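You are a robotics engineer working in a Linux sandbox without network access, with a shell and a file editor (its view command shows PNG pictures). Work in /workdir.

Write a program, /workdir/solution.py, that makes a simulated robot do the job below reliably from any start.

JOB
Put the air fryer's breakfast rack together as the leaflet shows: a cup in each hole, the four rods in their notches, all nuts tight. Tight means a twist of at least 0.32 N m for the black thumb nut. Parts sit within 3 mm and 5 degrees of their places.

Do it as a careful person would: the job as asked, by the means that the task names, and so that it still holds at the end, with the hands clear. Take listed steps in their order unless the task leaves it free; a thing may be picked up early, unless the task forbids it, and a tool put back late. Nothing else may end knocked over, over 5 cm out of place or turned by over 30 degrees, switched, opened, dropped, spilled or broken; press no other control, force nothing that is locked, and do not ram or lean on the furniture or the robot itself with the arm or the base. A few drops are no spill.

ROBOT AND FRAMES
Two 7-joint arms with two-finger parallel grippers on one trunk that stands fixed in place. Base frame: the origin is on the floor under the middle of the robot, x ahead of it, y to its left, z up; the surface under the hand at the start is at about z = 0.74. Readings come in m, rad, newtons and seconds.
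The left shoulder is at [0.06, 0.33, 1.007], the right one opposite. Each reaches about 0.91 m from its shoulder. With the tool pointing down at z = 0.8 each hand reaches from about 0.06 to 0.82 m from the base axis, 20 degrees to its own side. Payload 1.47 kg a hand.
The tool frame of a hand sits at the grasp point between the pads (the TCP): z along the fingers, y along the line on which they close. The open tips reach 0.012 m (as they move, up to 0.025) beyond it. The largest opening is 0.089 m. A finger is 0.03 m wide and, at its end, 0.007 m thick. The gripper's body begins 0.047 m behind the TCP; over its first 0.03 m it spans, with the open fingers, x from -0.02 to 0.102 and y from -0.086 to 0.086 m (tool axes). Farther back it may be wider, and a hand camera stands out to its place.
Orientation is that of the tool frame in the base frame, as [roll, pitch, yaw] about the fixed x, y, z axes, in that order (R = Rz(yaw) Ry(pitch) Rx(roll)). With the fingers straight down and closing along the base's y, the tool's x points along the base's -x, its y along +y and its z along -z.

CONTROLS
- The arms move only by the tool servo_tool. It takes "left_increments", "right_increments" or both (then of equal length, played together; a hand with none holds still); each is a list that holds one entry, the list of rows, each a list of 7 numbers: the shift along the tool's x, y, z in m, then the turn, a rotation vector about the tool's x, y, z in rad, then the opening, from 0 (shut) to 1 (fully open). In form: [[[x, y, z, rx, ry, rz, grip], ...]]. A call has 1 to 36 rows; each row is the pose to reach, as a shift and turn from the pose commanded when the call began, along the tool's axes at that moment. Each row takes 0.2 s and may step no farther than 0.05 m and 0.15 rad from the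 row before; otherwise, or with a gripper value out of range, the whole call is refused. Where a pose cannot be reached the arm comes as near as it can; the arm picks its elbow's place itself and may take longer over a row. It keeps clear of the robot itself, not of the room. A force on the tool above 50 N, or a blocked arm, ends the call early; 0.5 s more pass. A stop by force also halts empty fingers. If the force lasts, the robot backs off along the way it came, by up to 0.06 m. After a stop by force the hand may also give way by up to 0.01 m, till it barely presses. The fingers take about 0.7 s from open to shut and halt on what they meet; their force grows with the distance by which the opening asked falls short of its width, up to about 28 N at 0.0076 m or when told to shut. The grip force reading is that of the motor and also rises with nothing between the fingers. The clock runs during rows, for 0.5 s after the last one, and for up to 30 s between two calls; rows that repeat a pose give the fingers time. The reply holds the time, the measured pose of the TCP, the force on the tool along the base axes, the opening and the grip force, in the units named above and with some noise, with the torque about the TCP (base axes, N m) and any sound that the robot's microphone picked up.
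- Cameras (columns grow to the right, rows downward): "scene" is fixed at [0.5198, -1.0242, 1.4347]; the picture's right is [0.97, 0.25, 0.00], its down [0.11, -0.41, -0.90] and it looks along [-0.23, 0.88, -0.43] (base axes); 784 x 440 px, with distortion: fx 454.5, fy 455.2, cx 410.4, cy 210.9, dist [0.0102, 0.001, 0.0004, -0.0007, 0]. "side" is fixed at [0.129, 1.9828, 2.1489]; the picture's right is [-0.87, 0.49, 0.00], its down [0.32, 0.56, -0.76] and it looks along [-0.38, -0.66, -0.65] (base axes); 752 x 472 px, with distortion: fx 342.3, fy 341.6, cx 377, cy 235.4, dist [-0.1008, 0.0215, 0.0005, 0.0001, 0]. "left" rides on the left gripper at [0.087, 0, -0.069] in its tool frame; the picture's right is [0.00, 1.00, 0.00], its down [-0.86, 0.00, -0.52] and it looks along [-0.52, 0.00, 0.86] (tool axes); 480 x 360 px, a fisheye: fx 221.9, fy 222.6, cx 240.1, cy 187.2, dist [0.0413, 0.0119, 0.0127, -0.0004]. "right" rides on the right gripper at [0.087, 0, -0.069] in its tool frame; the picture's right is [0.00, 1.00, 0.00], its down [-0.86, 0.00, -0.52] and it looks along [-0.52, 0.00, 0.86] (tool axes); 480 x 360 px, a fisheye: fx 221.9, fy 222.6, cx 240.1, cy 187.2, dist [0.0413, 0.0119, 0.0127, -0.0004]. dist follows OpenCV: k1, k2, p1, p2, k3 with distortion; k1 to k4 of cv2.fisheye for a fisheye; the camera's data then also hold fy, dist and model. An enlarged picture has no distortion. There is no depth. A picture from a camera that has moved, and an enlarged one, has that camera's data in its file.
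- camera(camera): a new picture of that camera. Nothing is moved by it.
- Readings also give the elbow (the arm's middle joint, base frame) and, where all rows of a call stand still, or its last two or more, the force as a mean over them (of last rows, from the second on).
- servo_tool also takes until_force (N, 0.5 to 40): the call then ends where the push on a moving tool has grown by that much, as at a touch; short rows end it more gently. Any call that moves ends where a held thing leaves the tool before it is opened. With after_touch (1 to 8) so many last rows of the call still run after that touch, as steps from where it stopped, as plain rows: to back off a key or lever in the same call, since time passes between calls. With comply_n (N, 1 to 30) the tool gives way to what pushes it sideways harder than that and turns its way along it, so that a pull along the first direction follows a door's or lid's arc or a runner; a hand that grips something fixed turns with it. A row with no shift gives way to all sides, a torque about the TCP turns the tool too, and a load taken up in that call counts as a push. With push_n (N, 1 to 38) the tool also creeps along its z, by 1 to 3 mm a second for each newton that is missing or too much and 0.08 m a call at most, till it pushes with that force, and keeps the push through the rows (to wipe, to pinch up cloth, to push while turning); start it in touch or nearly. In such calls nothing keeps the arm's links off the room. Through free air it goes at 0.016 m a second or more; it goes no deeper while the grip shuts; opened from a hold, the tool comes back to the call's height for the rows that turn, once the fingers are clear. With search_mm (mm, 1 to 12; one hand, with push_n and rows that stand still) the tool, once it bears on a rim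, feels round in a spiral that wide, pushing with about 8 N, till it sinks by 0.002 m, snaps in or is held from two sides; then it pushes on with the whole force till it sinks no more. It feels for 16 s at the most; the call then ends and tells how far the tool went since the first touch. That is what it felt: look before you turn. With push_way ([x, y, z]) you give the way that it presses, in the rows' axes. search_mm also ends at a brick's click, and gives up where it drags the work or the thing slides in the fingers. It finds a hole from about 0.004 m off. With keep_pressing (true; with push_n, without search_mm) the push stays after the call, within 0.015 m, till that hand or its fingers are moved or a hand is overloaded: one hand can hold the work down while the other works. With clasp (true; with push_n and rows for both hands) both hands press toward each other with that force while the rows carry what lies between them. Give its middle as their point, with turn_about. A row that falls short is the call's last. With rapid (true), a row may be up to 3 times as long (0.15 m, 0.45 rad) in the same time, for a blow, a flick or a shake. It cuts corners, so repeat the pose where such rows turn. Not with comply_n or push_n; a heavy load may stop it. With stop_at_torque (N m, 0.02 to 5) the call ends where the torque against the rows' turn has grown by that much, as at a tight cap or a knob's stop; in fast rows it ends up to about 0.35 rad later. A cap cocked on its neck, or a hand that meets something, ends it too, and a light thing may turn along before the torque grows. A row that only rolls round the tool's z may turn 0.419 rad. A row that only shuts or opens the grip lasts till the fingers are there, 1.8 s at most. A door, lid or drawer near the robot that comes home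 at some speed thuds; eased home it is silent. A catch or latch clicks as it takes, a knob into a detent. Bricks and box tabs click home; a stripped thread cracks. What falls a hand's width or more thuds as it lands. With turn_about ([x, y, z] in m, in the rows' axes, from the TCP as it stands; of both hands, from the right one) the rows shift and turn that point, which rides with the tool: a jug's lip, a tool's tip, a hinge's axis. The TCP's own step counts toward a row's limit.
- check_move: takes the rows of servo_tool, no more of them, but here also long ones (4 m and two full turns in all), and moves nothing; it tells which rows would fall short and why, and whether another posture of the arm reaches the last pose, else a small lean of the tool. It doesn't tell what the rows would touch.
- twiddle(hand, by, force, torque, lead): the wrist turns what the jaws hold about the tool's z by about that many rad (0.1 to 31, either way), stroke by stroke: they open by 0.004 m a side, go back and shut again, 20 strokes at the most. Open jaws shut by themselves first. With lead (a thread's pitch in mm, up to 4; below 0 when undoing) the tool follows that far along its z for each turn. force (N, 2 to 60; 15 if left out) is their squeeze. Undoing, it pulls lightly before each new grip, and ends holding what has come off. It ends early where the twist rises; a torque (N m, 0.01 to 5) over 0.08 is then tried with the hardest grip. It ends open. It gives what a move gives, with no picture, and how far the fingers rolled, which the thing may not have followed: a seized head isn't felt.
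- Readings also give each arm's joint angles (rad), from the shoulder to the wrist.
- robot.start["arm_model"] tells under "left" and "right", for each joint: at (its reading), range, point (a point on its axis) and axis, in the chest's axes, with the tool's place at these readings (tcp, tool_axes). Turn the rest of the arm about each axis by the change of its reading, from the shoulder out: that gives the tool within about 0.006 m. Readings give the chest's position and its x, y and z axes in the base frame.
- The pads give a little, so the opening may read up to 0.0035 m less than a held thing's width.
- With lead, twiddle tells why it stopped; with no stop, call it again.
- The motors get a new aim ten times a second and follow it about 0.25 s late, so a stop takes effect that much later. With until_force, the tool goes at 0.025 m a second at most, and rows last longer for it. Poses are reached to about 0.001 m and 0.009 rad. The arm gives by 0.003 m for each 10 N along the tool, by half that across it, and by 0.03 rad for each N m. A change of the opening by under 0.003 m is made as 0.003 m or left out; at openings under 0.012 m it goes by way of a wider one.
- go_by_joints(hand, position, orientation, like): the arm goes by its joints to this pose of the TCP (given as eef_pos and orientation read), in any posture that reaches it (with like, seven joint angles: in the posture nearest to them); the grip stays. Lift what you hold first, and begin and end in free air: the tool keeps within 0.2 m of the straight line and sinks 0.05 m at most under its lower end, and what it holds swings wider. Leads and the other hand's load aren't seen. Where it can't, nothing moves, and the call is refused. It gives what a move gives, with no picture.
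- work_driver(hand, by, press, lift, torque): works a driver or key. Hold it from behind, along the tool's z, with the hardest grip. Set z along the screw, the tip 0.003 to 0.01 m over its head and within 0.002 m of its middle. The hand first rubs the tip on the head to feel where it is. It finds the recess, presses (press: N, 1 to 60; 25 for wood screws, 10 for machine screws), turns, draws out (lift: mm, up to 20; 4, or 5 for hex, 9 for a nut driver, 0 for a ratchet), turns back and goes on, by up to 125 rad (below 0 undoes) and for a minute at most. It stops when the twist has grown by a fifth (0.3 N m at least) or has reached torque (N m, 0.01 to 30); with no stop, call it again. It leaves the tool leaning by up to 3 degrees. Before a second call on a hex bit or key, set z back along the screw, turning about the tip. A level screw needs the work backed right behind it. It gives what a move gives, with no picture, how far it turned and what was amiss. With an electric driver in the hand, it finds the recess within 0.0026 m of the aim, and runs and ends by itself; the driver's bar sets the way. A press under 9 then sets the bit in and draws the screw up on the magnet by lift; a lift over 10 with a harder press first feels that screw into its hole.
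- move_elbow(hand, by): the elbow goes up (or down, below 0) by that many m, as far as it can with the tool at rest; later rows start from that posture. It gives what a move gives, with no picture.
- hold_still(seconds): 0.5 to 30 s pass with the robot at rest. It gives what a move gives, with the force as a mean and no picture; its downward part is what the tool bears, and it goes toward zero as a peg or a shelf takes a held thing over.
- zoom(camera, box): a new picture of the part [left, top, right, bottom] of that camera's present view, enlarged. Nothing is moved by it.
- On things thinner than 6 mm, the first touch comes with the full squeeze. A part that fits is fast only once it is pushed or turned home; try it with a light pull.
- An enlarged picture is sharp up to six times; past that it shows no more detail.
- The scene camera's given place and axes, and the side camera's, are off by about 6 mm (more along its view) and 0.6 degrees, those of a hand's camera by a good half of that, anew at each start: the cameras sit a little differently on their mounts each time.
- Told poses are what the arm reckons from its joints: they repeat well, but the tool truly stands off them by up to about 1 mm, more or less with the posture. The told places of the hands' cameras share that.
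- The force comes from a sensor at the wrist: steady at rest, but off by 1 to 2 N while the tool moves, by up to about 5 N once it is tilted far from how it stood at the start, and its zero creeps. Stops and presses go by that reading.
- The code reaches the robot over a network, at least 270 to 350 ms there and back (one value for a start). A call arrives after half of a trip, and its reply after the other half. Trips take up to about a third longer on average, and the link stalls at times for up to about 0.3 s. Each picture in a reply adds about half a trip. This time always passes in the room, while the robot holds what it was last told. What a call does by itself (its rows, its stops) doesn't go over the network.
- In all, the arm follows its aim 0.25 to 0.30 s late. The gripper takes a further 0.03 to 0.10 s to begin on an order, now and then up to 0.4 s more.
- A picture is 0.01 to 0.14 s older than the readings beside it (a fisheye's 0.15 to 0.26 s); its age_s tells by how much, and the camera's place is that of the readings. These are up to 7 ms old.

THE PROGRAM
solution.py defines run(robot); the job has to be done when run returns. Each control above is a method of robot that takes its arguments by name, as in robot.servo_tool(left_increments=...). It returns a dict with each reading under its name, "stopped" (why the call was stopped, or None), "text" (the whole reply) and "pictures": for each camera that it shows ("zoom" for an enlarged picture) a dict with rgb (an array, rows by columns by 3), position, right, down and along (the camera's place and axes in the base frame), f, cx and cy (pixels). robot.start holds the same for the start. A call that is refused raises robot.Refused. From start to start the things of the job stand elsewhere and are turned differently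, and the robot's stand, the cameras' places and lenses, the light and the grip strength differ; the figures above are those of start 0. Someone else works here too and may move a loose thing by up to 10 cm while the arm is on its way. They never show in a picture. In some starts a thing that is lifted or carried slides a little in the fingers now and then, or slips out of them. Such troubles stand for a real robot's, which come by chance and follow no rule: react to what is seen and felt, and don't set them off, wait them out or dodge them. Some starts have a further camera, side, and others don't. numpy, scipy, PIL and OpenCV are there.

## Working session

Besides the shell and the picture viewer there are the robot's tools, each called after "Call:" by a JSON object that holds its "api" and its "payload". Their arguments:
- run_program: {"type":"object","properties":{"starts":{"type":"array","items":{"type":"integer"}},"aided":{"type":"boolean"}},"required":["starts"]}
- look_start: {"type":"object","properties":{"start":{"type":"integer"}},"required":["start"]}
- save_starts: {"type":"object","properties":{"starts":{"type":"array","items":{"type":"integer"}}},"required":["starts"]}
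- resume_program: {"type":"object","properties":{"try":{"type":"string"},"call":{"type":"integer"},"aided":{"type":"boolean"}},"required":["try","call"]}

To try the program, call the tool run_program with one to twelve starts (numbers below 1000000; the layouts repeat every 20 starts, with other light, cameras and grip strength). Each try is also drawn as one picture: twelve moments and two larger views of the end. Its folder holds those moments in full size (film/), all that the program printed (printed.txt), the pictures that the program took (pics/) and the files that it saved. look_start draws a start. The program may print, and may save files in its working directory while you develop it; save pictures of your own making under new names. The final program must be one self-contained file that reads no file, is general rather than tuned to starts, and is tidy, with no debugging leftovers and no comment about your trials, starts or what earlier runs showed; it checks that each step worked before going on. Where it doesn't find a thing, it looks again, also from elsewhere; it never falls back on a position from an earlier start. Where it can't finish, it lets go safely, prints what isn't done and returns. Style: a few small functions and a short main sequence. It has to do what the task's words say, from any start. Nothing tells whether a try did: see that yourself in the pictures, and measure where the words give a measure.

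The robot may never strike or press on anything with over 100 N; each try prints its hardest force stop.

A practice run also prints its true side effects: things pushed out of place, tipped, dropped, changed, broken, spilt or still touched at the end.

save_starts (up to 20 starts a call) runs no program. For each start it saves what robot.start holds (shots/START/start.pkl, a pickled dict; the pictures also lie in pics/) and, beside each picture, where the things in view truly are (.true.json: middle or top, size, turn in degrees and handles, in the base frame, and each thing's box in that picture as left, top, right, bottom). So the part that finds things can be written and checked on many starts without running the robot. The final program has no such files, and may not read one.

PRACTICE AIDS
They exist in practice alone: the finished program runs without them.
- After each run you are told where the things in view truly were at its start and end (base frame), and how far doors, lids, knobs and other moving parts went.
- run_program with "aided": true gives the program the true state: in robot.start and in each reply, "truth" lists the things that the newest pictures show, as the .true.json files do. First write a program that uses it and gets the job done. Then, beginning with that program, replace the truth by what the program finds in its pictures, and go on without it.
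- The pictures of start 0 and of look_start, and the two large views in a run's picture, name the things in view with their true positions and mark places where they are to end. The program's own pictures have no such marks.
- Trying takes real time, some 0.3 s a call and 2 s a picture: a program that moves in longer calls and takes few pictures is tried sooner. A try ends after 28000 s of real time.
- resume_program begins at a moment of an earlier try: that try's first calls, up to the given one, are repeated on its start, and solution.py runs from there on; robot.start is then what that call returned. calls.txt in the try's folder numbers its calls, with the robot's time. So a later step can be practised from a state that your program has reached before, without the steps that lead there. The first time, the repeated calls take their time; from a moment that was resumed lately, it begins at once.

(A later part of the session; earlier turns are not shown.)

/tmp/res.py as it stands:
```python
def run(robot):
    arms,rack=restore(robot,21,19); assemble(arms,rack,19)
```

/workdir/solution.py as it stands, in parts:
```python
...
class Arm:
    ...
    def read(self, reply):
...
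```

Call:
{"api": "run_program", "payload": {"starts": [32,33,34,35,36,37,38,39,40,41,42,43]}}

```text
start 32: the program ran to its end; ended at 1705 s after 909 calls; force stops 0; side effects: none; picture: runs/030_start32/film.png
truly, at the start (base frame, m): rack base middle [0.404, 0.012, 0.79], turned 150.0 degrees; cup plate middle [0.494, 0.318, 0.766], turned -89.0 degrees; egg cup middle [0.384, 0.39, 0.759], turned -89.0 degrees; egg cup middle [0.369, 0.316, 0.759], turned -89.0 degrees; egg cup middle [0.37, 0.24, 0.759], turned -89.0 degrees; egg cup middle [0.293, 0.391, 0.759], turned -89.0 degrees; egg cup middle [0.295, 0.315, 0.759], turned -89.0 degrees; egg cup middle [0.296, 0.239, 0.759], turned -89.0 degrees; side frame middle [0.563, -0.21, 0.775], turned -90.0 degrees; keeper bar middle [0.481, -0.21, 0.756], turned -90.0 degrees; side frame middle [0.523, -0.21, 0.775], turned -90.0 degrees; keeper bar middle [0.443, -0.21, 0.756], turned -90.0 degrees; sausage rod middle [0.402, -0.255, 0.758], turned 0.0 degrees; sausage rod middle [0.364, -0.255, 0.758], turned 0.0 degrees; sausage rod middle [0.326, -0.255, 0.758], turned 0.0 degrees; sausage rod middle [0.288, -0.255, 0.758], turned 0.0 degrees
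truly, at the end (base frame, m): rack base middle [0.366, -0.011, 0.79], turned 179.0 degrees; cup plate middle [0.365, -0.012, 0.769], turned -1.0 degrees; egg cup middle [0.418, -0.045, 0.759], turned 77.0 degrees; egg cup middle [0.364, -0.045, 0.759], turned -177.0 degrees; egg cup middle [0.366, 0.019, 0.759], turned -137.0 degrees; egg cup middle [0.42, 0.019, 0.759], turned 75.0 degrees; egg cup middle [0.312, -0.043, 0.759], turned -86.0 degrees; egg cup middle [0.312, 0.021, 0.759], turned -69.0 degrees; side frame middle [0.274, -0.01, 0.792], turned -91.0 degrees; keeper bar middle [0.274, -0.009, 0.827], turned -91.0 degrees; side frame middle [0.458, -0.013, 0.792], turned -91.0 degrees; keeper bar middle [0.458, -0.012, 0.827], turned -91.0 degrees; sausage rod middle [0.365, -0.052, 0.814], turned -91.0 degrees; sausage rod middle [0.365, -0.025, 0.814], turned -91.0 degrees; sausage rod middle [0.366, 0.001, 0.814], turned -91.0 degrees; sausage rod middle [0.366, 0.029, 0.814], turned -91.0 degrees
step 1 call 99 Attempt 1: stopped in row 2 (left hand): the held thing left the tool; the commanded pose is now the measured one
step 1 call 114 Attempt 2: stopped in row 1 (left hand): the held thing left the tool; the commanded pose is now the measured one
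step 1 call 123 Attempt 3: the egg cup isn't on its seat
step 3 call 196 Attempt 1: stopped in row 2 (left hand): the held thing left the tool; the commanded pose is now the measured one
step 3 call 206 Attempt 2: the egg cup isn't on its seat
real 1289

start 33: the program ran to its end; ended at 1626 s after 841 calls; force stops 0; side effects: none; picture: runs/030_start33/film.png
truly, at the start (base frame, m): rack base middle [0.496, 0.08, 0.79], turned -81.0 degrees; cup plate middle [0.62, 0.365, 0.766], turned -89.0 degrees; egg cup middle [0.494, 0.439, 0.759], turned -89.0 degrees; egg cup middle [0.495, 0.363, 0.759], turned -89.0 degrees; egg cup middle [0.496, 0.287, 0.759], turned -89.0 degrees; egg cup middle [0.42, 0.438, 0.759], turned -89.0 degrees; egg cup middle [0.421, 0.362, 0.759], turned -89.0 degrees; egg cup middle [0.422, 0.286, 0.759], turned -89.0 degrees; side frame middle [0.663, -0.16, 0.775], turned -90.0 degrees; keeper bar middle [0.581, -0.16, 0.756], turned -90.0 degrees; side frame middle [0.623, -0.16, 0.775], turned -90.0 degrees; keeper bar middle [0.543, -0.16, 0.756], turned -90.0 degrees; sausage rod middle [0.503, -0.205, 0.758], turned 0.0 degrees; sausage rod middle [0.465, -0.205, 0.758], turned 0.0 degrees; sausage rod middle [0.427, -0.205, 0.758], turned 0.0 degrees; sausage rod middle [0.389, -0.205, 0.758], turned 0.0 degrees
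truly, at the end (base frame, m): rack base middle [0.464, 0.042, 0.79], turned 0.0 degrees; cup plate middle [0.463, 0.041, 0.769], turned 180.0 degrees; egg cup middle [0.463, 0.072, 0.759], turned 166.0 degrees; egg cup middle [0.463, 0.008, 0.759], turned 176.0 degrees; egg cup middle [0.516, 0.073, 0.759], turned 96.0 degrees; egg cup middle [0.408, 0.073, 0.759], turned -108.0 degrees; egg cup middle [0.516, 0.008, 0.759], turned 85.0 degrees; egg cup middle [0.41, 0.009, 0.759], turned -82.0 degrees; side frame middle [0.372, 0.043, 0.792], turned -91.0 degrees; keeper bar middle [0.372, 0.043, 0.827], turned -91.0 degrees; side frame middle [0.556, 0.042, 0.792], turned -90.0 degrees; keeper bar middle [0.556, 0.042, 0.827], turned -91.0 degrees; sausage rod middle [0.463, 0.002, 0.814], turned -90.0 degrees; sausage rod middle [0.464, 0.029, 0.814], turned -90.0 degrees; sausage rod middle [0.463, 0.055, 0.814], turned -90.0 degrees; sausage rod middle [0.463, 0.083, 0.814], turned -90.0 degrees
real 1232

start 34: the program ran to its end; ended at 1673 s after 821 calls; force stops 0; side effects: none; picture: runs/030_start34/film.png
truly, at the start (base frame, m): rack base middle [0.463, 0.142, 0.79], turned -22.0 degrees; cup plate middle [0.55, 0.415, 0.766], turned -90.0 degrees; egg cup middle [0.425, 0.491, 0.759], turned -90.0 degrees; egg cup middle [0.425, 0.415, 0.759], turned -90.0 degrees; egg cup middle [0.425, 0.339, 0.759], turned -90.0 degrees; egg cup middle [0.351, 0.491, 0.759], turned -90.0 degrees; egg cup middle [0.351, 0.415, 0.759], turned -90.0 degrees; egg cup middle [0.351, 0.339, 0.759], turned -90.0 degrees; side frame middle [0.613, -0.11, 0.775], turned -90.0 degrees; keeper bar middle [0.531, -0.11, 0.756], turned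 -90.0 degrees; side frame middle [0.573, -0.11, 0.775], turned -90.0 degrees; keeper bar middle [0.493, -0.11, 0.756], turned -90.0 degrees; sausage rod middle [0.452, -0.155, 0.758], turned 0.0 degrees; sausage rod middle [0.414, -0.155, 0.758], turned 0.0 degrees; sausage rod middle [0.376, -0.155, 0.758], turned 0.0 degrees; sausage rod middle [0.338, -0.155, 0.758], turned 0.0 degrees
truly, at the end (base frame, m): rack base middle [0.41, 0.09, 0.79], turned -1.0 degrees; cup plate middle [0.41, 0.089, 0.769], turned 179.0 degrees; egg cup middle [0.41, 0.121, 0.759], turned 132.0 degrees; egg cup middle [0.409, 0.057, 0.759], turned 165.0 degrees; egg cup middle [0.462, 0.056, 0.759], turned 88.0 degrees; egg cup middle [0.463, 0.12, 0.759], turned 82.0 degrees; egg cup middle [0.356, 0.123, 0.759], turned -109.0 degrees; egg cup middle [0.357, 0.058, 0.759], turned -92.0 degrees; side frame middle [0.319, 0.093, 0.792], turned -91.0 degrees; keeper bar middle [0.319, 0.092, 0.827], turned -91.0 degrees; side frame middle [0.503, 0.088, 0.792], turned -91.0 degrees; keeper bar middle [0.502, 0.089, 0.827], turned -91.0 degrees; sausage rod middle [0.409, 0.051, 0.814], turned -91.0 degrees; sausage rod middle [0.41, 0.077, 0.814], turned -91.0 degrees; sausage rod middle [0.41, 0.104, 0.814], turned -91.0 degrees; sausage rod middle [0.411, 0.131, 0.814], turned -91.0 degrees
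real 1260

start 35: the program ran to its end; ended at 1565 s after 833 calls; force stops 0; side effects: none; picture: runs/030_start35/film.png
truly, at the start (base frame, m): rack base middle [0.476, 0.041, 0.79], turned 72.0 degrees; cup plate middle [0.55, 0.315, 0.766], turned -90.0 degrees; egg cup middle [0.425, 0.391, 0.759], turned -90.0 degrees; egg cup middle [0.425, 0.315, 0.759], turned -90.0 degrees; egg cup middle [0.425, 0.239, 0.759], turned -90.0 degrees; egg cup middle [0.351, 0.391, 0.759], turned -90.0 degrees; egg cup middle [0.351, 0.315, 0.759], turned -90.0 degrees; egg cup middle [0.351, 0.239, 0.759], turned -90.0 degrees; side frame middle [0.613, -0.21, 0.775], turned -90.0 degrees; keeper bar middle [0.531, -0.21, 0.756], turned -90.0 degrees; side frame middle [0.573, -0.21, 0.775], turned -90.0 degrees; keeper bar middle [0.493, -0.21, 0.756], turned -90.0 degrees; sausage rod middle [0.453, -0.255, 0.758], turned 0.0 degrees; sausage rod middle [0.415, -0.255, 0.758], turned 0.0 degrees; sausage rod middle [0.377, -0.255, 0.758], turned 0.0 degrees; sausage rod middle [0.339, -0.255, 0.758], turned 0.0 degrees
truly, at the end (base frame, m): rack base middle [0.413, -0.009, 0.79], turned 0.0 degrees; cup plate middle [0.412, -0.01, 0.769], turned -180.0 degrees; egg cup middle [0.359, 0.021, 0.759], turned -100.0 degrees; egg cup middle [0.411, 0.02, 0.759], turned -177.0 degrees; egg cup middle [0.412, -0.042, 0.759], turned -165.0 degrees; egg cup middle [0.465, 0.022, 0.759], turned 77.0 degrees; egg cup middle [0.465, -0.042, 0.759], turned 93.0 degrees; egg cup middle [0.358, -0.042, 0.759], turned -71.0 degrees; side frame middle [0.505, -0.008, 0.792], turned -90.0 degrees; keeper bar middle [0.505, -0.008, 0.827], turned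 -90.0 degrees; side frame middle [0.321, -0.009, 0.792], turned -90.0 degrees; keeper bar middle [0.321, -0.009, 0.827], turned -90.0 degrees; sausage rod middle [0.413, 0.032, 0.814], turned -90.0 degrees; sausage rod middle [0.413, 0.005, 0.814], turned -89.0 degrees; sausage rod middle [0.413, -0.022, 0.814], turned -90.0 degrees; sausage rod middle [0.413, -0.049, 0.814], turned -90.0 degrees
real 1224

start 36: the program ran to its end; ended at 1643 s after 841 calls; force stops 0; side effects: none; picture: runs/030_start36/film.png
truly, at the start (base frame, m): rack base middle [0.498, 0.097, 0.79], turned 21.0 degrees; cup plate middle [0.603, 0.366, 0.766], turned -88.0 degrees; egg cup middle [0.476, 0.439, 0.759], turned -88.0 degrees; egg cup middle [0.478, 0.363, 0.759], turned -88.0 degrees; egg cup middle [0.48, 0.287, 0.759], turned -88.0 degrees; egg cup middle [0.402, 0.437, 0.759], turned -88.0 degrees; egg cup middle [0.404, 0.361, 0.759], turned -88.0 degrees; egg cup middle [0.406, 0.285, 0.759], turned -88.0 degrees; side frame middle [0.663, -0.16, 0.775], turned -90.0 degrees; keeper bar middle [0.581, -0.16, 0.756], turned -90.0 degrees; side frame middle [0.623, -0.16, 0.775], turned -90.0 degrees; keeper bar middle [0.543, -0.16, 0.756], turned -90.0 degrees; sausage rod middle [0.503, -0.205, 0.758], turned 0.0 degrees; sausage rod middle [0.465, -0.205, 0.758], turned 0.0 degrees; sausage rod middle [0.427, -0.205, 0.758], turned 0.0 degrees; sausage rod middle [0.389, -0.205, 0.758], turned 0.0 degrees
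truly, at the end (base frame, m): rack base middle [0.463, 0.04, 0.79], turned -1.0 degrees; cup plate middle [0.463, 0.039, 0.769], turned 179.0 degrees; egg cup middle [0.463, 0.07, 0.759], turned 126.0 degrees; egg cup middle [0.462, 0.005, 0.759], turned 176.0 degrees; egg cup middle [0.517, 0.07, 0.759], turned 102.0 degrees; egg cup middle [0.515, 0.006, 0.759], turned 72.0 degrees; egg cup middle [0.411, 0.071, 0.759], turned -95.0 degrees; egg cup middle [0.409, 0.007, 0.759], turned -77.0 degrees; side frame middle [0.371, 0.041, 0.792], turned -91.0 degrees; keeper bar middle [0.371, 0.042, 0.827], turned -91.0 degrees; side frame middle [0.555, 0.038, 0.792], turned -91.0 degrees; keeper bar middle [0.555, 0.039, 0.827], turned -92.0 degrees; sausage rod middle [0.461, -0.001, 0.814], turned -91.0 degrees; sausage rod middle [0.463, 0.026, 0.814], turned -91.0 degrees; sausage rod middle [0.464, 0.052, 0.814], turned -91.0 degrees; sausage rod middle [0.464, 0.08, 0.814], turned -91.0 degrees
real 1243

start 37: the program ran to its end; ended at 1586 s after 832 calls; force stops 0; side effects: none; picture: runs/030_start37/film.png
truly, at the start (base frame, m): rack base middle [0.596, -0.022, 0.79], turned 8.0 degrees; cup plate middle [0.6, 0.265, 0.766], turned -90.0 degrees; egg cup middle [0.482, 0.374, 0.759], turned 30.0 degrees; egg cup middle [0.475, 0.265, 0.759], turned -90.0 degrees; egg cup middle [0.475, 0.189, 0.759], turned -90.0 degrees; egg cup middle [0.401, 0.341, 0.759], turned -90.0 degrees; egg cup middle [0.401, 0.265, 0.759], turned -90.0 degrees; egg cup middle [0.401, 0.189, 0.759], turned -90.0 degrees; side frame middle [0.663, -0.26, 0.775], turned -90.0 degrees; keeper bar middle [0.581, -0.26, 0.756], turned -90.0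 degrees; side frame middle [0.623, -0.26, 0.775], turned -90.0 degrees; keeper bar middle [0.543, -0.26, 0.756], turned -90.0 degrees; sausage rod middle [0.503, -0.305, 0.758], turned 0.0 degrees; sausage rod middle [0.465, -0.305, 0.758], turned 0.0 degrees; sausage rod middle [0.427, -0.305, 0.758], turned 0.0 degrees; sausage rod middle [0.389, -0.305, 0.758], turned 0.0 degrees
truly, at the end (base frame, m): rack base middle [0.462, -0.061, 0.79], turned -1.0 degrees; cup plate middle [0.462, -0.061, 0.769], turned -1.0 degrees; egg cup middle [0.408, -0.093, 0.759], turned 24.0 degrees; egg cup middle [0.461, -0.094, 0.759], turned -172.0 degrees; egg cup middle [0.462, -0.03, 0.759], turned -163.0 degrees; egg cup middle [0.409, -0.028, 0.759], turned -93.0 degrees; egg cup middle [0.515, -0.03, 0.759], turned 106.0 degrees; egg cup middle [0.514, -0.095, 0.759], turned 111.0 degrees; side frame middle [0.37, -0.059, 0.792], turned -91.0 degrees; keeper bar middle [0.371, -0.058, 0.827], turned -91.0 degrees; side frame middle [0.554, -0.062, 0.792], turned -91.0 degrees; keeper bar middle [0.555, -0.061, 0.827], turned -91.0 degrees; sausage rod middle [0.462, -0.101, 0.814], turned -91.0 degrees; sausage rod middle [0.462, -0.075, 0.814], turned -91.0 degrees; sausage rod middle [0.463, -0.048, 0.814], turned -91.0 degrees; sausage rod middle [0.463, -0.02, 0.814], turned -91.0 degrees
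real 1211

start 38: the program ran to its end; ended at 1661 s after 844 calls; force stops 0; side effects: none; picture: runs/030_start38/film.png
truly, at the start (base frame, m): rack base middle [0.484, 0.05, 0.79], turned 15.0 degrees; cup plate middle [0.5, 0.365, 0.766], turned -90.0 degrees; egg cup middle [0.375, 0.441, 0.759], turned -90.0 degrees; egg cup middle [0.375, 0.365, 0.759], turned -90.0 degrees; egg cup middle [0.375, 0.289, 0.759], turned -90.0 degrees; egg cup middle [0.301, 0.441, 0.759], turned -90.0 degrees; egg cup middle [0.301, 0.365, 0.759], turned -90.0 degrees; egg cup middle [0.301, 0.289, 0.759], turned -90.0 degrees; side frame middle [0.563, -0.16, 0.775], turned -90.0 degrees; keeper bar middle [0.481, -0.16, 0.756], turned -90.0 degrees; side frame middle [0.523, -0.16, 0.775], turned -90.0 degrees; keeper bar middle [0.443, -0.16, 0.756], turned -90.0 degrees; sausage rod middle [0.402, -0.205, 0.758], turned 0.0 degrees; sausage rod middle [0.364, -0.205, 0.758], turned 0.0 degrees; sausage rod middle [0.326, -0.205, 0.758], turned 0.0 degrees; sausage rod middle [0.288, -0.205, 0.758], turned 0.0 degrees
truly, at the end (base frame, m): rack base middle [0.367, 0.04, 0.79], turned -1.0 degrees; cup plate middle [0.366, 0.039, 0.769], turned 179.0 degrees; egg cup middle [0.367, 0.071, 0.759], turned 161.0 degrees; egg cup middle [0.419, 0.006, 0.759], turned 82.0 degrees; egg cup middle [0.365, 0.006, 0.759], turned -173.0 degrees; egg cup middle [0.421, 0.07, 0.759], turned 65.0 degrees; egg cup middle [0.314, 0.072, 0.759], turned -100.0 degrees; egg cup middle [0.312, 0.008, 0.759], turned -81.0 degrees; side frame middle [0.275, 0.043, 0.792], turned -91.0 degrees; keeper bar middle [0.276, 0.042, 0.827], turned -91.0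 degrees; side frame middle [0.459, 0.038, 0.792], turned -91.0 degrees; keeper bar middle [0.459, 0.038, 0.827], turned -91.0 degrees; sausage rod middle [0.367, 0.0, 0.814], turned -92.0 degrees; sausage rod middle [0.367, 0.026, 0.814], turned -91.0 degrees; sausage rod middle [0.368, 0.054, 0.814], turned -91.0 degrees; sausage rod middle [0.368, 0.081, 0.814], turned -91.0 degrees
real 1244

start 39: the program ran to its end; ended at 1690 s after 846 calls; force stops 0; side effects: none; picture: runs/030_start39/film.png
truly, at the start (base frame, m): rack base middle [0.505, 0.107, 0.79], turned 21.0 degrees; cup plate middle [0.6, 0.365, 0.766], turned -90.0 degrees; egg cup middle [0.475, 0.441, 0.759], turned -90.0 degrees; egg cup middle [0.475, 0.365, 0.759], turned -90.0 degrees; egg cup middle [0.475, 0.289, 0.759], turned -90.0 degrees; egg cup middle [0.401, 0.441, 0.759], turned -90.0 degrees; egg cup middle [0.401, 0.365, 0.759], turned -90.0 degrees; egg cup middle [0.401, 0.289, 0.759], turned -90.0 degrees; side frame middle [0.665, -0.164, 0.775], turned -93.0 degrees; keeper bar middle [0.583, -0.16, 0.756], turned -93.0 degrees; side frame middle [0.625, -0.162, 0.775], turned -93.0 degrees; keeper bar middle [0.545, -0.158, 0.756], turned -93.0 degrees; sausage rod middle [0.502, -0.2, 0.758], turned -3.0 degrees; sausage rod middle [0.464, -0.198, 0.758], turned -3.0 degrees; sausage rod middle [0.426, -0.196, 0.758], turned -3.0 degrees; sausage rod middle [0.388, -0.194, 0.758], turned -3.0 degrees
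truly, at the end (base frame, m): rack base middle [0.471, 0.045, 0.79], turned -4.0 degrees; cup plate middle [0.471, 0.044, 0.769], turned 176.0 degrees; egg cup middle [0.472, 0.076, 0.759], turned 160.0 degrees; egg cup middle [0.468, 0.012, 0.759], turned 159.0 degrees; egg cup middle [0.42, 0.079, 0.759], turned -87.0 degrees; egg cup middle [0.522, 0.01, 0.759], turned 69.0 degrees; egg cup middle [0.526, 0.073, 0.759], turned 81.0 degrees; egg cup middle [0.417, 0.015, 0.759], turned -98.0 degrees; side frame middle [0.38, 0.05, 0.792], turned -94.0 degrees; keeper bar middle [0.38, 0.051, 0.827], turned -94.0 degrees; side frame middle [0.563, 0.039, 0.792], turned -94.0 degrees; keeper bar middle [0.563, 0.04, 0.827], turned -94.0 degrees; sausage rod middle [0.469, 0.004, 0.814], turned -94.0 degrees; sausage rod middle [0.47, 0.031, 0.814], turned -94.0 degrees; sausage rod middle [0.473, 0.057, 0.814], turned -94.0 degrees; sausage rod middle [0.474, 0.085, 0.814], turned -94.0 degrees
step 1 call 110 Attempt 1: the egg cup wasn't in the fingers as it should be
real 1285

start 40: the program ran to its end; ended at 1635 s after 832 calls; force stops 0; side effects: none; picture: runs/030_start40/film.png
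truly, at the start (base frame, m): rack base middle [0.475, 0.138, 0.79], turned 177.0 degrees; cup plate middle [0.55, 0.415, 0.766], turned -90.0 degrees; egg cup middle [0.433, 0.519, 0.759], turned -143.0 degrees; egg cup middle [0.425, 0.415, 0.759], turned -90.0 degrees; egg cup middle [0.425, 0.339, 0.759], turned -90.0 degrees; egg cup middle [0.351, 0.491, 0.759], turned -90.0 degrees; egg cup middle [0.351, 0.415, 0.759], turned -90.0 degrees; egg cup middle [0.351, 0.339, 0.759], turned -90.0 degrees; side frame middle [0.613, -0.11, 0.775], turned -90.0 degrees; keeper bar middle [0.531, -0.11, 0.756], turned -90.0 degrees; side frame middle [0.573, -0.11, 0.775], turned -90.0 degrees; keeper bar middle [0.493, -0.11, 0.756], turned -90.0 degrees; sausage rod middle [0.453, -0.155, 0.758], turned 0.0 degrees; sausage rod middle [0.415, -0.155, 0.758], turned 0.0 degrees; sausage rod middle [0.377, -0.155, 0.758], turned 0.0 degrees; sausage rod middle [0.339, -0.155, 0.758], turned 0.0 degrees
truly, at the end (base frame, m): rack base middle [0.416, 0.086, 0.79], turned 179.0 degrees; cup plate middle [0.415, 0.085, 0.769], turned 179.0 degrees; egg cup middle [0.416, 0.116, 0.759], turned 42.0 degrees; egg cup middle [0.414, 0.053, 0.759], turned 165.0 degrees; egg cup middle [0.467, 0.052, 0.759], turned 88.0 degrees; egg cup middle [0.469, 0.115, 0.759], turned 71.0 degrees; egg cup middle [0.361, 0.119, 0.759], turned -109.0 degrees; egg cup middle [0.362, 0.053, 0.759], turned -93.0 degrees; side frame middle [0.325, 0.087, 0.792], turned -91.0 degrees; keeper bar middle [0.325, 0.088, 0.827], turned -91.0 degrees; side frame middle [0.508, 0.084, 0.792], turned -91.0 degrees; keeper bar middle [0.508, 0.085, 0.827], turned -91.0 degrees; sausage rod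 middle [0.415, 0.045, 0.814], turned -91.0 degrees; sausage rod middle [0.416, 0.072, 0.814], turned -91.0 degrees; sausage rod middle [0.416, 0.099, 0.814], turned -91.0 degrees; sausage rod middle [0.417, 0.126, 0.814], turned -91.0 degrees
real 1237

start 41: the program ran to its end; ended at 1668 s after 871 calls; force stops 0; side effects: none; picture: runs/030_start41/film.png
truly, at the start (base frame, m): rack base middle [0.551, 0.072, 0.79], turned 106.0 degrees; cup plate middle [0.615, 0.369, 0.766], turned -90.0 degrees; egg cup middle [0.49, 0.445, 0.759], turned -90.0 degrees; egg cup middle [0.49, 0.369, 0.759], turned -90.0 degrees; egg cup middle [0.49, 0.293, 0.759], turned -90.0 degrees; egg cup middle [0.416, 0.445, 0.759], turned -90.0 degrees; egg cup middle [0.416, 0.369, 0.759], turned -90.0 degrees; egg cup middle [0.416, 0.293, 0.759], turned -90.0 degrees; side frame middle [0.663, -0.16, 0.775], turned -90.0 degrees; keeper bar middle [0.581, -0.16, 0.756], turned -90.0 degrees; side frame middle [0.623, -0.16, 0.775], turned -90.0 degrees; keeper bar middle [0.543, -0.16, 0.756], turned -90.0 degrees; sausage rod middle [0.502, -0.205, 0.758], turned 0.0 degrees; sausage rod middle [0.464, -0.205, 0.758], turned 0.0 degrees; sausage rod middle [0.426, -0.205, 0.758], turned 0.0 degrees; sausage rod middle [0.388, -0.205, 0.758], turned 0.0 degrees
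truly, at the end (base frame, m): rack base middle [0.463, 0.038, 0.79], turned 179.0 degrees; cup plate middle [0.464, 0.037, 0.769], turned 179.0 degrees; egg cup middle [0.464, 0.068, 0.759], turned 129.0 degrees; egg cup middle [0.463, 0.004, 0.759], turned 174.0 degrees; egg cup middle [0.411, 0.07, 0.759], turned -97.0 degrees; egg cup middle [0.517, 0.068, 0.759], turned 71.0 degrees; egg cup middle [0.516, 0.004, 0.759], turned 82.0 degrees; egg cup middle [0.411, 0.006, 0.759], turned -84.0 degrees; side frame middle [0.372, 0.039, 0.792], turned -91.0 degrees; keeper bar middle [0.372, 0.039, 0.827], turned -91.0 degrees; side frame middle [0.556, 0.037, 0.792], turned -91.0 degrees; keeper bar middle [0.555, 0.038, 0.827], turned -91.0 degrees; sausage rod middle [0.463, -0.003, 0.814], turned -90.0 degrees; sausage rod middle [0.463, 0.024, 0.814], turned -91.0 degrees; sausage rod middle [0.464, 0.051, 0.814], turned -90.0 degrees; sausage rod middle [0.464, 0.079, 0.814], turned -90.0 degrees
step 5 call 231 Attempt 1: the egg cup wasn't in the fingers as it should be
real 1242

start 42: the program ran to its end; ended at 1722 s after 845 calls; force stops 0; side effects: none; picture: runs/030_start42/film.png
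truly, at the start (base frame, m): rack base middle [0.394, 0.074, 0.79], turned 74.0 degrees; cup plate middle [0.501, 0.36, 0.766], turned -90.0 degrees; egg cup middle [0.376, 0.436, 0.759], turned -90.0 degrees; egg cup middle [0.376, 0.36, 0.759], turned -90.0 degrees; egg cup middle [0.376, 0.284, 0.759], turned -90.0 degrees; egg cup middle [0.302, 0.436, 0.759], turned -90.0 degrees; egg cup middle [0.302, 0.36, 0.759], turned -90.0 degrees; egg cup middle [0.302, 0.284, 0.759], turned -90.0 degrees; side frame middle [0.563, -0.16, 0.775], turned -90.0 degrees; keeper bar middle [0.481, -0.16, 0.756], turned -90.0 degrees; side frame middle [0.523, -0.16, 0.775], turned -90.0 degrees; keeper bar middle [0.443, -0.16, 0.756], turned -90.0 degrees; sausage rod middle [0.403, -0.205, 0.758], turned 0.0 degrees; sausage rod middle [0.365, -0.205, 0.758], turned 0.0 degrees; sausage rod middle [0.327, -0.205, 0.758], turned 0.0 degrees; sausage rod middle [0.289, -0.205, 0.758], turned 0.0 degrees
truly, at the end (base frame, m): rack base middle [0.364, 0.041, 0.79], turned -2.0 degrees; cup plate middle [0.363, 0.041, 0.769], turned -2.0 degrees; egg cup middle [0.362, 0.007, 0.759], turned 137.0 degrees; egg cup middle [0.363, 0.072, 0.759], turned 169.0 degrees; egg cup middle [0.416, 0.007, 0.759], turned 100.0 degrees; egg cup middle [0.309, 0.01, 0.759], turned -114.0 degrees; egg cup middle [0.311, 0.074, 0.759], turned -100.0 degrees; egg cup middle [0.417, 0.072, 0.759], turned 100.0 degrees; side frame middle [0.456, 0.039, 0.792], turned -92.0 degrees; keeper bar middle [0.456, 0.04, 0.827], turned -91.0 degrees; side frame middle [0.272, 0.045, 0.792], turned -92.0 degrees; keeper bar middle [0.272, 0.043, 0.827], turned -92.0 degrees; sausage rod middle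 [0.366, 0.083, 0.814], turned -92.0 degrees; sausage rod middle [0.364, 0.056, 0.814], turned -92.0 degrees; sausage rod middle [0.364, 0.029, 0.814], turned -91.0 degrees; sausage rod middle [0.363, 0.002, 0.814], turned -92.0 degrees
real 1265

start 43: the program ran to its end; ended at 1598 s after 846 calls; force stops 0; side effects: none; picture: runs/030_start43/film.png
truly, at the start (base frame, m): rack base middle [0.41, 0.17, 0.79], turned -177.0 degrees; cup plate middle [0.5, 0.465, 0.766], turned -90.0 degrees; egg cup middle [0.37, 0.549, 0.759], turned 61.0 degrees; egg cup middle [0.375, 0.465, 0.759], turned -90.0 degrees; egg cup middle [0.375, 0.389, 0.759], turned -90.0 degrees; egg cup middle [0.301, 0.541, 0.759], turned -90.0 degrees; egg cup middle [0.301, 0.465, 0.759], turned -90.0 degrees; egg cup middle [0.301, 0.389, 0.759], turned -90.0 degrees; side frame middle [0.563, -0.06, 0.775], turned -90.0 degrees; keeper bar middle [0.481, -0.06, 0.756], turned -90.0 degrees; side frame middle [0.523, -0.06, 0.775], turned -90.0 degrees; keeper bar middle [0.443, -0.06, 0.756], turned -90.0 degrees; sausage rod middle [0.403, -0.105, 0.758], turned 0.0 degrees; sausage rod middle [0.365, -0.105, 0.758], turned 0.0 degrees; sausage rod middle [0.327, -0.105, 0.758], turned 0.0 degrees; sausage rod middle [0.289, -0.105, 0.758], turned 0.0 degrees
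truly, at the end (base frame, m): rack base middle [0.361, 0.145, 0.79], turned 179.0 degrees; cup plate middle [0.36, 0.144, 0.769], turned 179.0 degrees; egg cup middle [0.36, 0.176, 0.759], turned -90.0 degrees; egg cup middle [0.36, 0.112, 0.759], turned 156.0 degrees; egg cup middle [0.308, 0.177, 0.759], turned -90.0 degrees; egg cup middle [0.415, 0.176, 0.759], turned 71.0 degrees; egg cup middle [0.413, 0.112, 0.759], turned 71.0 degrees; egg cup middle [0.307, 0.114, 0.759], turned -94.0 degrees; side frame middle [0.269, 0.146, 0.792], turned -91.0 degrees; keeper bar middle [0.269, 0.148, 0.827], turned -91.0 degrees; side frame middle [0.453, 0.143, 0.792], turned -91.0 degrees; keeper bar middle [0.452, 0.144, 0.827], turned -92.0 degrees; sausage rod middle [0.36, 0.104, 0.814], turned -91.0 degrees; sausage rod middle [0.36, 0.131, 0.814], turned -91.0 degrees; sausage rod middle [0.361, 0.158, 0.814], turned -91.0 degrees; sausage rod middle [0.361, 0.186, 0.814], turned -91.0 degrees
real 1199
```

```bash
cd /workdir; cp solution.py dev/sol_030.py; rm -rf src_v2; cp -r src src_v2; python3 - <<'E'
import re,glob
for d in sorted(glob.glob('runs/030_*')):
    t=open(d+'/log.txt').read()
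    rd=re.findall(r'run down ([\d.]+) .*\n(?!.*(?:twiddle|run down))',t)
    tw=re.findall(r'twists \[([^\]]*)\] ([\d.]+)',t)
    print(d[-2:],'rd',[round(float(x),1) for x in rd],'tw',[(len(a.split()),round(float(b),2)) for a,b in tw], 'push',len(re.findall('down 10',t)),'felt',len(re.findall('felt',t)))
E
sed -n '/=== step 1 /,/=== step 2 /p' runs/030_start32/log.txt | cut -c1-220;  sed -n '/=== step 3 /,/=== step 4 /p' runs/030_start32/log.txt | cut -c1-220
```

```text
32 rd [25.3, 24.7, 24.9, 25.2] tw [(26, 0.44), (28, 0.41), (14, 0.41), (21, 0.41)] push 1 felt 0
33 rd [25.0, 25.2, 25.2, 25.0] tw [(25, 0.44), (28, 0.48), (13, 0.42), (15, 0.4)] push 1 felt 1
34 rd [24.9, 25.1, 25.3, 24.9] tw [(20, 0.41), (19, 0.41), (12, 0.41), (15, 0.42)] push 0 felt 0
35 rd [25.0, 25.2, 25.2, 24.9] tw [(24, 0.43), (16, 0.42), (19, 0.41), (18, 0.41)] push 1 felt 0
36 rd [24.9, 25.2, 25.2, 24.9] tw [(26, 0.41), (17, 0.42), (14, 0.41), (21, 0.41)] push 1 felt 0
37 rd [24.8, 24.9, 25.4, 25.4] tw [(16, 0.41), (16, 0.42), (23, 0.41), (22, 0.42)] push 2 felt 0
38 rd [24.9, 25.1, 25.1, 24.9] tw [(22, 0.41), (30, 0.43), (23, 0.41), (14, 0.4)] push 0 felt 0
39 rd [25.0, 25.2, 25.2, 25.0] tw [(13, 0.4), (20, 0.42), (13, 0.41), (17, 0.43)] push 4 felt 4
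40 rd [25.3, 25.2, 24.9, 25.4] tw [(15, 0.4), (16, 0.41), (25, 0.42), (15, 0.43)] push 1 felt 1
41 rd [25.4, 24.7, 25.2, 25.4] tw [(14, 0.41), (22, 0.44), (22, 0.4), (28, 0.41)] push 0 felt 0
42 rd [24.9, 25.3, 25.1, 24.9] tw [(22, 0.42), (30, 0.45), (19, 0.43), (12, 0.41)] push 2 felt 1
43 rd [25.2, 24.7, 24.9, 25.4] tw [(20, 0.43), (26, 0.44), (22, 0.41), (21, 0.43)] push 1 felt 0
[87 145s f49] === step 1 real 106
[91 151s f55] egg cup candidates [([0.371, 0.24], 0.77), ([0.369, 0.316], 0.74), ([0.386, 0.39], 0.72), ([0.294, 0.391], 0.69), ([0.296, 0.238], 0.65)]
[94 156s f56] egg cup seen at [370.57 239.67 773.65] -16.2 0.96
[98 163s f56] jaws 0.034 0.0432 0.1
[99 164s f56] STOP servo_tool stopped in row 2 (left hand): the held thing left the tool; the commanded pose is now the measured one
[99 164s f56] TROUBLE stopped in row 2 (left hand): the held thing left the tool; the commanded pose is now the measured one
[99 164s f56] === step t99 real 118
[100 166s f56] jaws 0.0437 0.0432 0.1
[105 174s f62] egg cup candidates [([0.371, 0.239], 0.8), ([0.37, 0.316], 0.73), ([0.386, 0.39], 0.72), ([0.294, 0.391], 0.68), ([0.296, 0.238], 0.65)]
[108 179s f63] egg cup seen at [370.75 238.65 773.73] -4.9 0.98
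[112 186s f63] jaws 0.034 0.0339 20.6
[112 186s f63] gripped 0.0339 20.6 [0.2 0.  0.7] [ 0.04  0.15  0.59 -0.41  0.   -1.66]
[114 189s f63] STOP servo_tool stopped in row 1 (left hand): the held thing left the tool; the commanded pose is now the measured one
[114 189s f63] TROUBLE stopped in row 1 (left hand): the held thing left the tool; the commanded pose is now the measured one
[114 189s f63] === step t114 real 130
[120 198s f65] egg cup seated [ 3.18 -3.76 -1.33 -2.5  -0.55 -0.  ] 0.48
[123 201s f67] egg cup seated [ 3.51  3.91 -0.32  0.3  -0.04  0.  ] 0.41
[123 201s f67] TROUBLE the egg cup isn't on its seat
[123 201s f67] === step t123 real 136
[128 210s f73] egg cup candidates [([0.371, 0.238], 0.77), ([0.385, 0.39], 0.73), ([0.369, 0.316], 0.73), ([0.294, 0.391], 0.68), ([0.295, 0.315], 0.65)]
[131 215s f74] egg cup seen at [370.8  237.53 773.76] -39.5 0.97
[135 222s f74] jaws 0.034 0.036 6.2
[136 224s f74] jaws 0.034 0.036 5.9
[136 224s f74] gripped 0.036 5.9 [-0.5  0.4  3. ] [ 0.6   0.04  0.86 -1.59 -0.    0.66]
[141 231s f75] grip [-1.15  0.84 -1.21  3.06  0.57 -0.66] 0.95 0.036
[142 231s f76] rack [ 0.71  0.37 -0.16 -0.    0.   -1.1 ] 0.84
[143 231s f77] plate [-0.88 -0.98  0.18 -0.    0.   -0.03] 0.96
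[147 240s f77] over [-0.47 -0.68 -0.57  4.66 -2.44  2.93] [0. 0. 0.]
[148 242s f77] down 5 -1.0671 [-0.2  0.3  0.8] [ 0.01  0.   -0.01]
[149 243s f77] jaws 0.047 0.0471 0.1
[155 250s f78] egg cup seated [ 1.8  -0.79  0.06  0.36  0.3   0.  ] 0.93
[155 250s f78] === step 2 real 164
[184 291s f88] === step 3 real 189
[188 296s f92] egg cup candidates [([0.386, 0.39], 0.72), ([0.294, 0.391], 0.7), ([0.296, 0.238], 0.67), ([0.295, 0.315], 0.65)]
[191 300s f93] egg cup seen at [384.57 389.53 773.8 ] 10.5 0.94
[195 307s f93] jaws 0.034 0.0348 9.9
[195 307s f93] gripped 0.0348 9.9 [-1.4 -0.6  4.3] [ 0.43 -0.98  0.92 -3.59  3.    1.16]
[196 308s f93] STOP servo_tool stopped in row 2 (left hand): the held thing left the tool; the commanded pose is now the measured one
[196 308s f93] TROUBLE stopped in row 2 (left hand): the held thing left the tool; the commanded pose is now the measured one
[196 308s f93] === step t196 real 197
[197 309s f93] jaws 0.0461 0.0456 0.0
[203 320s f95] egg cup seated [ 2.13  0.22  0.17 -2.6   4.85  0.  ] 0.35
[206 323s f97] egg cup seated [ 1.71  1.31 -1.7  -2.77  6.52 -0.  ] 0.31
[206 323s f97] TROUBLE the egg cup isn't on its seat
[206 323s f97] === step t206 real 205
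[211 331s f101] egg cup candidates [([0.294, 0.391], 0.71), ([0.386, 0.389], 0.69), ([0.296, 0.238], 0.68), ([0.295, 0.315], 0.66)]
[214 336s f102] egg cup seen at [293.45 389.72 773.76] 14.5 0.98
[218 343s f102] jaws 0.034 0.0351 2.2
[219 344s f102] jaws 0.034 0.036 5.0
[220 346s f102] jaws 0.034 0.036 4.6
[220 346s f102] gripped 0.036 4.6 [0.3 0.4 1.7] [ 0.36  0.1   0.36  0.59  2.   -2.22]
[225 354s f103] grip [-1.24  0.37 -0.05  1.11 -3.58  2.22] 0.94 0.036
[227 354s f104] rack [-0.39 -0.03  0.21 -0.    0.    0.89] 0.84
[228 354s f105] plate [-0.51 -0.94  0.51  0.    0.   -0.91] 0.94
[230 360s f105] over [ 0.11 -0.04 -0.23  2.7   1.42  2.19] [0.1 0.2 0. ]
[231 362s f105] down 5 -0.5299 [-0.4  0.2  0.5] [ 0.   -0.02  0.  ]
[232 364s f105] jaws 0.047 0.0477 0.0
[238 370s f106] egg cup seated [-0.06  1.15  0.07  0.43  1.88 -0.  ] 0.97
[238 370s f106] === step 4 real 231
```

View /workdir/runs/030_start32/film.png

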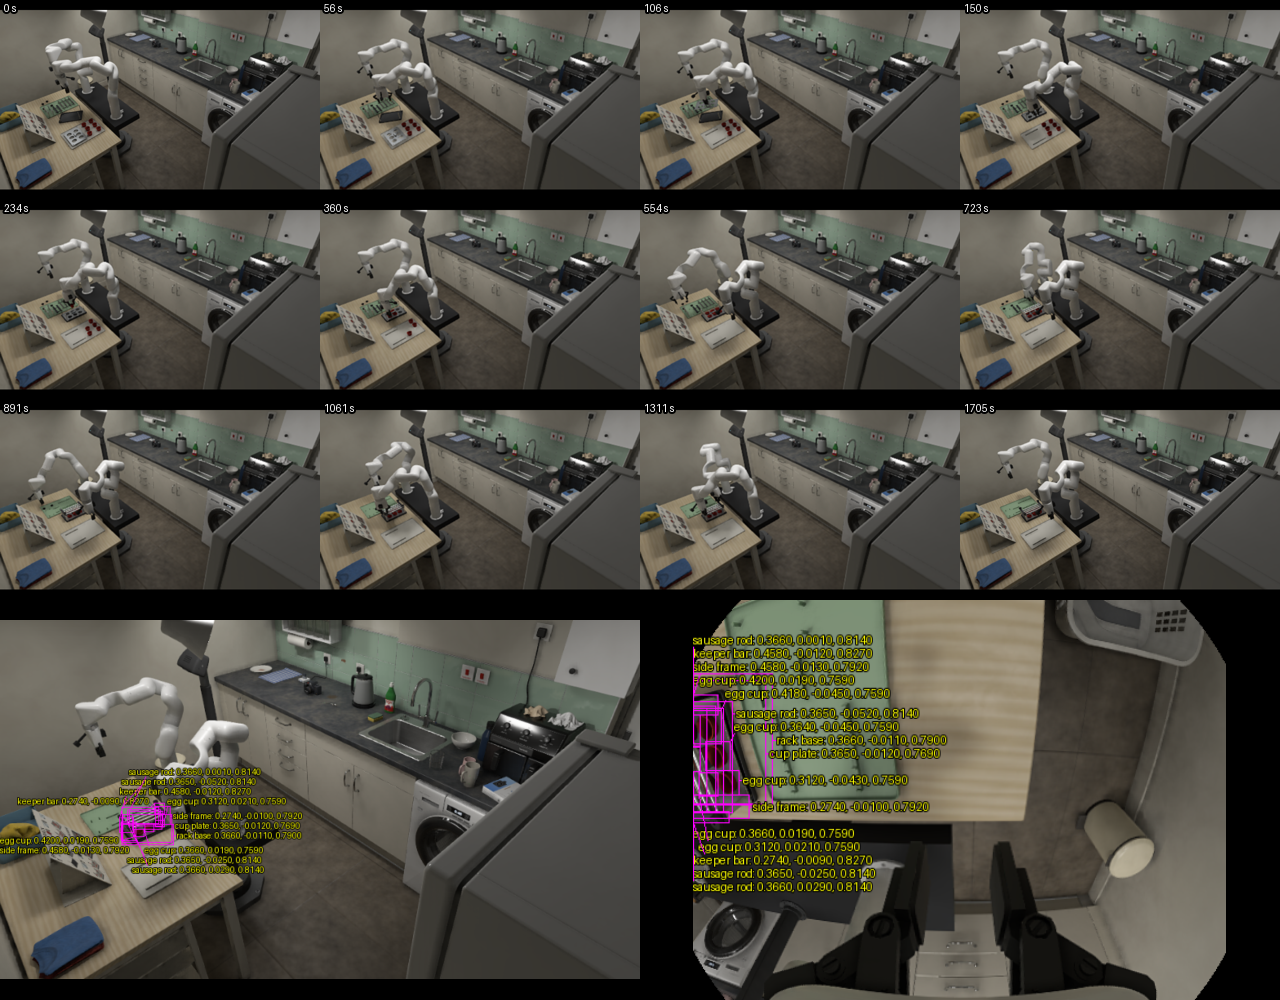

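```bash
cd /workdir && ls && wc -l src/*.py dev/*.py && cat dev/build.sh dev/res.sh dev/hooks.py
```

```text
dev
pics
runs
shots
solution.py
src
src_v1
src_v2
start0
    77 src/1_geometry.py
   146 src/2_shapes.py
   206 src/3_vision.py
   126 src/4_arm.py
    51 src/5_parts.py
   189 src/6_find.py
   323 src/7_steps.py
    52 dev/base.py
    58 dev/hooks.py
    59 dev/lib.py
    16 dev/mont.py
    18 dev/ortho.py
  1183 dev/sol_030.py
    69 dev/vis0.py
    27 dev/x_data.py
    13 dev/x_elbow.py
    24 dev/x_nut.py
    16 dev/x_nut2.py
    23 dev/x_nut3.py
    25 dev/x_nut4.py
     5 dev/x_search.py
    27 dev/x_settle.py
  2733 total
#!/bin/bash
# dev build: sources + hooks (+ extra file)
cd /workdir; (for f in src/[1-9]_*.py; do cat $f; echo; done; [ -n "$1" ] && cat $1; cat dev/hooks.py) > solution.py; python3 -c "import ast;ast.parse(open('solution.py').read())"
#!/bin/bash
# res.sh RUNDIR STEP [extra]: build for a resume; prints the call number
cd /workdir; (echo "def run(robot):"; echo "    rack=restore(robot,'$1','$2')"; echo "    for arm in rack.arms: back_off(arm)"; echo "    assemble(rack)"; [ -n "$3" ] && cat $3) > /tmp/res.py; dev/build.sh /tmp/res.py
python3 -c "
import pickle,glob
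f=glob.glob('/workdir/runs/$1/ck$2.pkl')[0]; print(f.split('/')[3],pickle.load(open(f,'rb'))['calls'])"
import pickle,time,os
np.set_printoptions(precision=2,suppress=True,linewidth=200)
DBG={'calls':0,'clock':0,'n':0,'t0':time.time(),'step':''}
LOG=open('log.txt','w')
def note(*a): print('[%d %.0fs f%d]'%(DBG['calls'],DBG['clock'],DBG['n']),*[str(round(x,4) if isinstance(x,float) else x).replace('np.float64','') for x in a],flush=True,file=LOG)
def checkpoint(k,rack):
    note('=== step',k,'real %.0f'%(time.time()-DBG['t0'])); DBG['step']=k
    pickle.dump(dict(calls=DBG['calls'],arms=[{a:b for a,b in arm.__dict__.items() if a!='robot'} for arm in rack.arms],pose=rack.pose,parts=[(p[0].name,p[1]) for p in rack.parts]),open(f'ck{k}.pkl','wb'))
def snap(rack,trouble):
    print('step',DBG['step'],'call',DBG['calls'],end=' ')
    k=DBG['step']; checkpoint('t%d'%DBG['calls'],rack); DBG['step']=k
class Proxy:
    def __init__(s,r): s._r=r; s.start=r.start; s.Refused=r.Refused
    def __getattr__(s,n):
        f=getattr(s._r,n)
        def g(**k):
            DBG['calls']+=1
            if DBG['calls']>1500 or time.time()-DBG['t0']>2400: raise RuntimeError('dev guard')
            r=f(**k); DBG['clock']=r.get('clock',DBG['clock']); DBG['last']=r
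            if r.get('stopped') and 'as much as was asked' not in r['stopped']: note('STOP',n,r['stopped'][:300])
            ex=[l for l in r['text'].split('\n') if n not in('zoom','camera') and not l.startswith(('left','right','chest','clock','head pan','stopped in row'))]
            if ex: note('TEXT',n,ex)
            return r
        return g
def restore(robot,run,k):
    import glob
    d=pickle.load(open(glob.glob(f'/workdir/runs/{run}/ck{k}.pkl')[0],'rb')); DBG['calls']=d['calls']
    arms=[]
    for a in d['arms']:
        arm=Arm.__new__(Arm); arm.__dict__.update(a); arm.robot=robot; arms.append(arm)
    rack=Rack(tuple(arms)); K={k.name:k for k in (PLATE,CUP,FRAME,ROD,KEEPER,NUT)}
    rack.pose=d['pose']; rack.parts=[(K[a],b) for a,b in d['parts']]
    return rack
_fit=fit
def fit(views,shape,guess,slack,tries=4):
    p,q=_fit(views,shape,guess,slack,tries); DBG['n']+=1
    os.makedirs('fits',exist_ok=True)
    if 'model' not in views[0].picture:
        ims=[]
        for v in views:
            im=np.ascontiguousarray((255*(v.picture['rgb']/255.)**.6).astype('uint8'))
            pts,at,n,sh=v.edges(shape,p)
            if len(at):
                off,s=v.match(at,n,sh,3); near=.8+.00015*v.scale(p,pts)
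                for a,o,w in zip(at,off,s): cv2.circle(im,(int(a[0]*8),int(a[1]*8)),7,(0,255,0) if w>0 and abs(o)<near else (255,60,255),-1,cv2.LINE_AA,3)
            cv2.putText(im,'f%d %s %.2f'%(DBG['n'],getattr(shape,'__name__','')[:-6],q),(3,14),0,.5,(255,255,0),1); ims.append(im)
        for k,im in enumerate(ims): cv2.imwrite('fits/%03d_%d.jpg'%(DBG['n'],k),im[...,::-1])
    for v in views:
        if not hasattr(v,'key'):
            DBG['v']=DBG.get('v',0)+1; v.key=DBG['v']
            pickle.dump({**v.picture,'rgb':cv2.imencode('.webp',v.picture['rgb'],[cv2.IMWRITE_WEBP_QUALITY,97])[1]},open('fits/v%d.pkl'%v.key,'wb'))
    pickle.dump(dict(views=[(v.key,v.camera,v.screens) for v in views],shape=getattr(shape,'__name__',''),guess=guess,slack=slack,pose=p,share=q,step=DBG['step']),open('fits/%03d.pkl'%DBG['n'],'wb'))
    return p,q
_run=run
def run(robot):
    try: _run(Proxy(robot))
    except Trouble as e: note('TROUBLE',e); print('TROUBLE',DBG['step'],e)
    print('real %.0f'%(time.time()-DBG['t0']))
```

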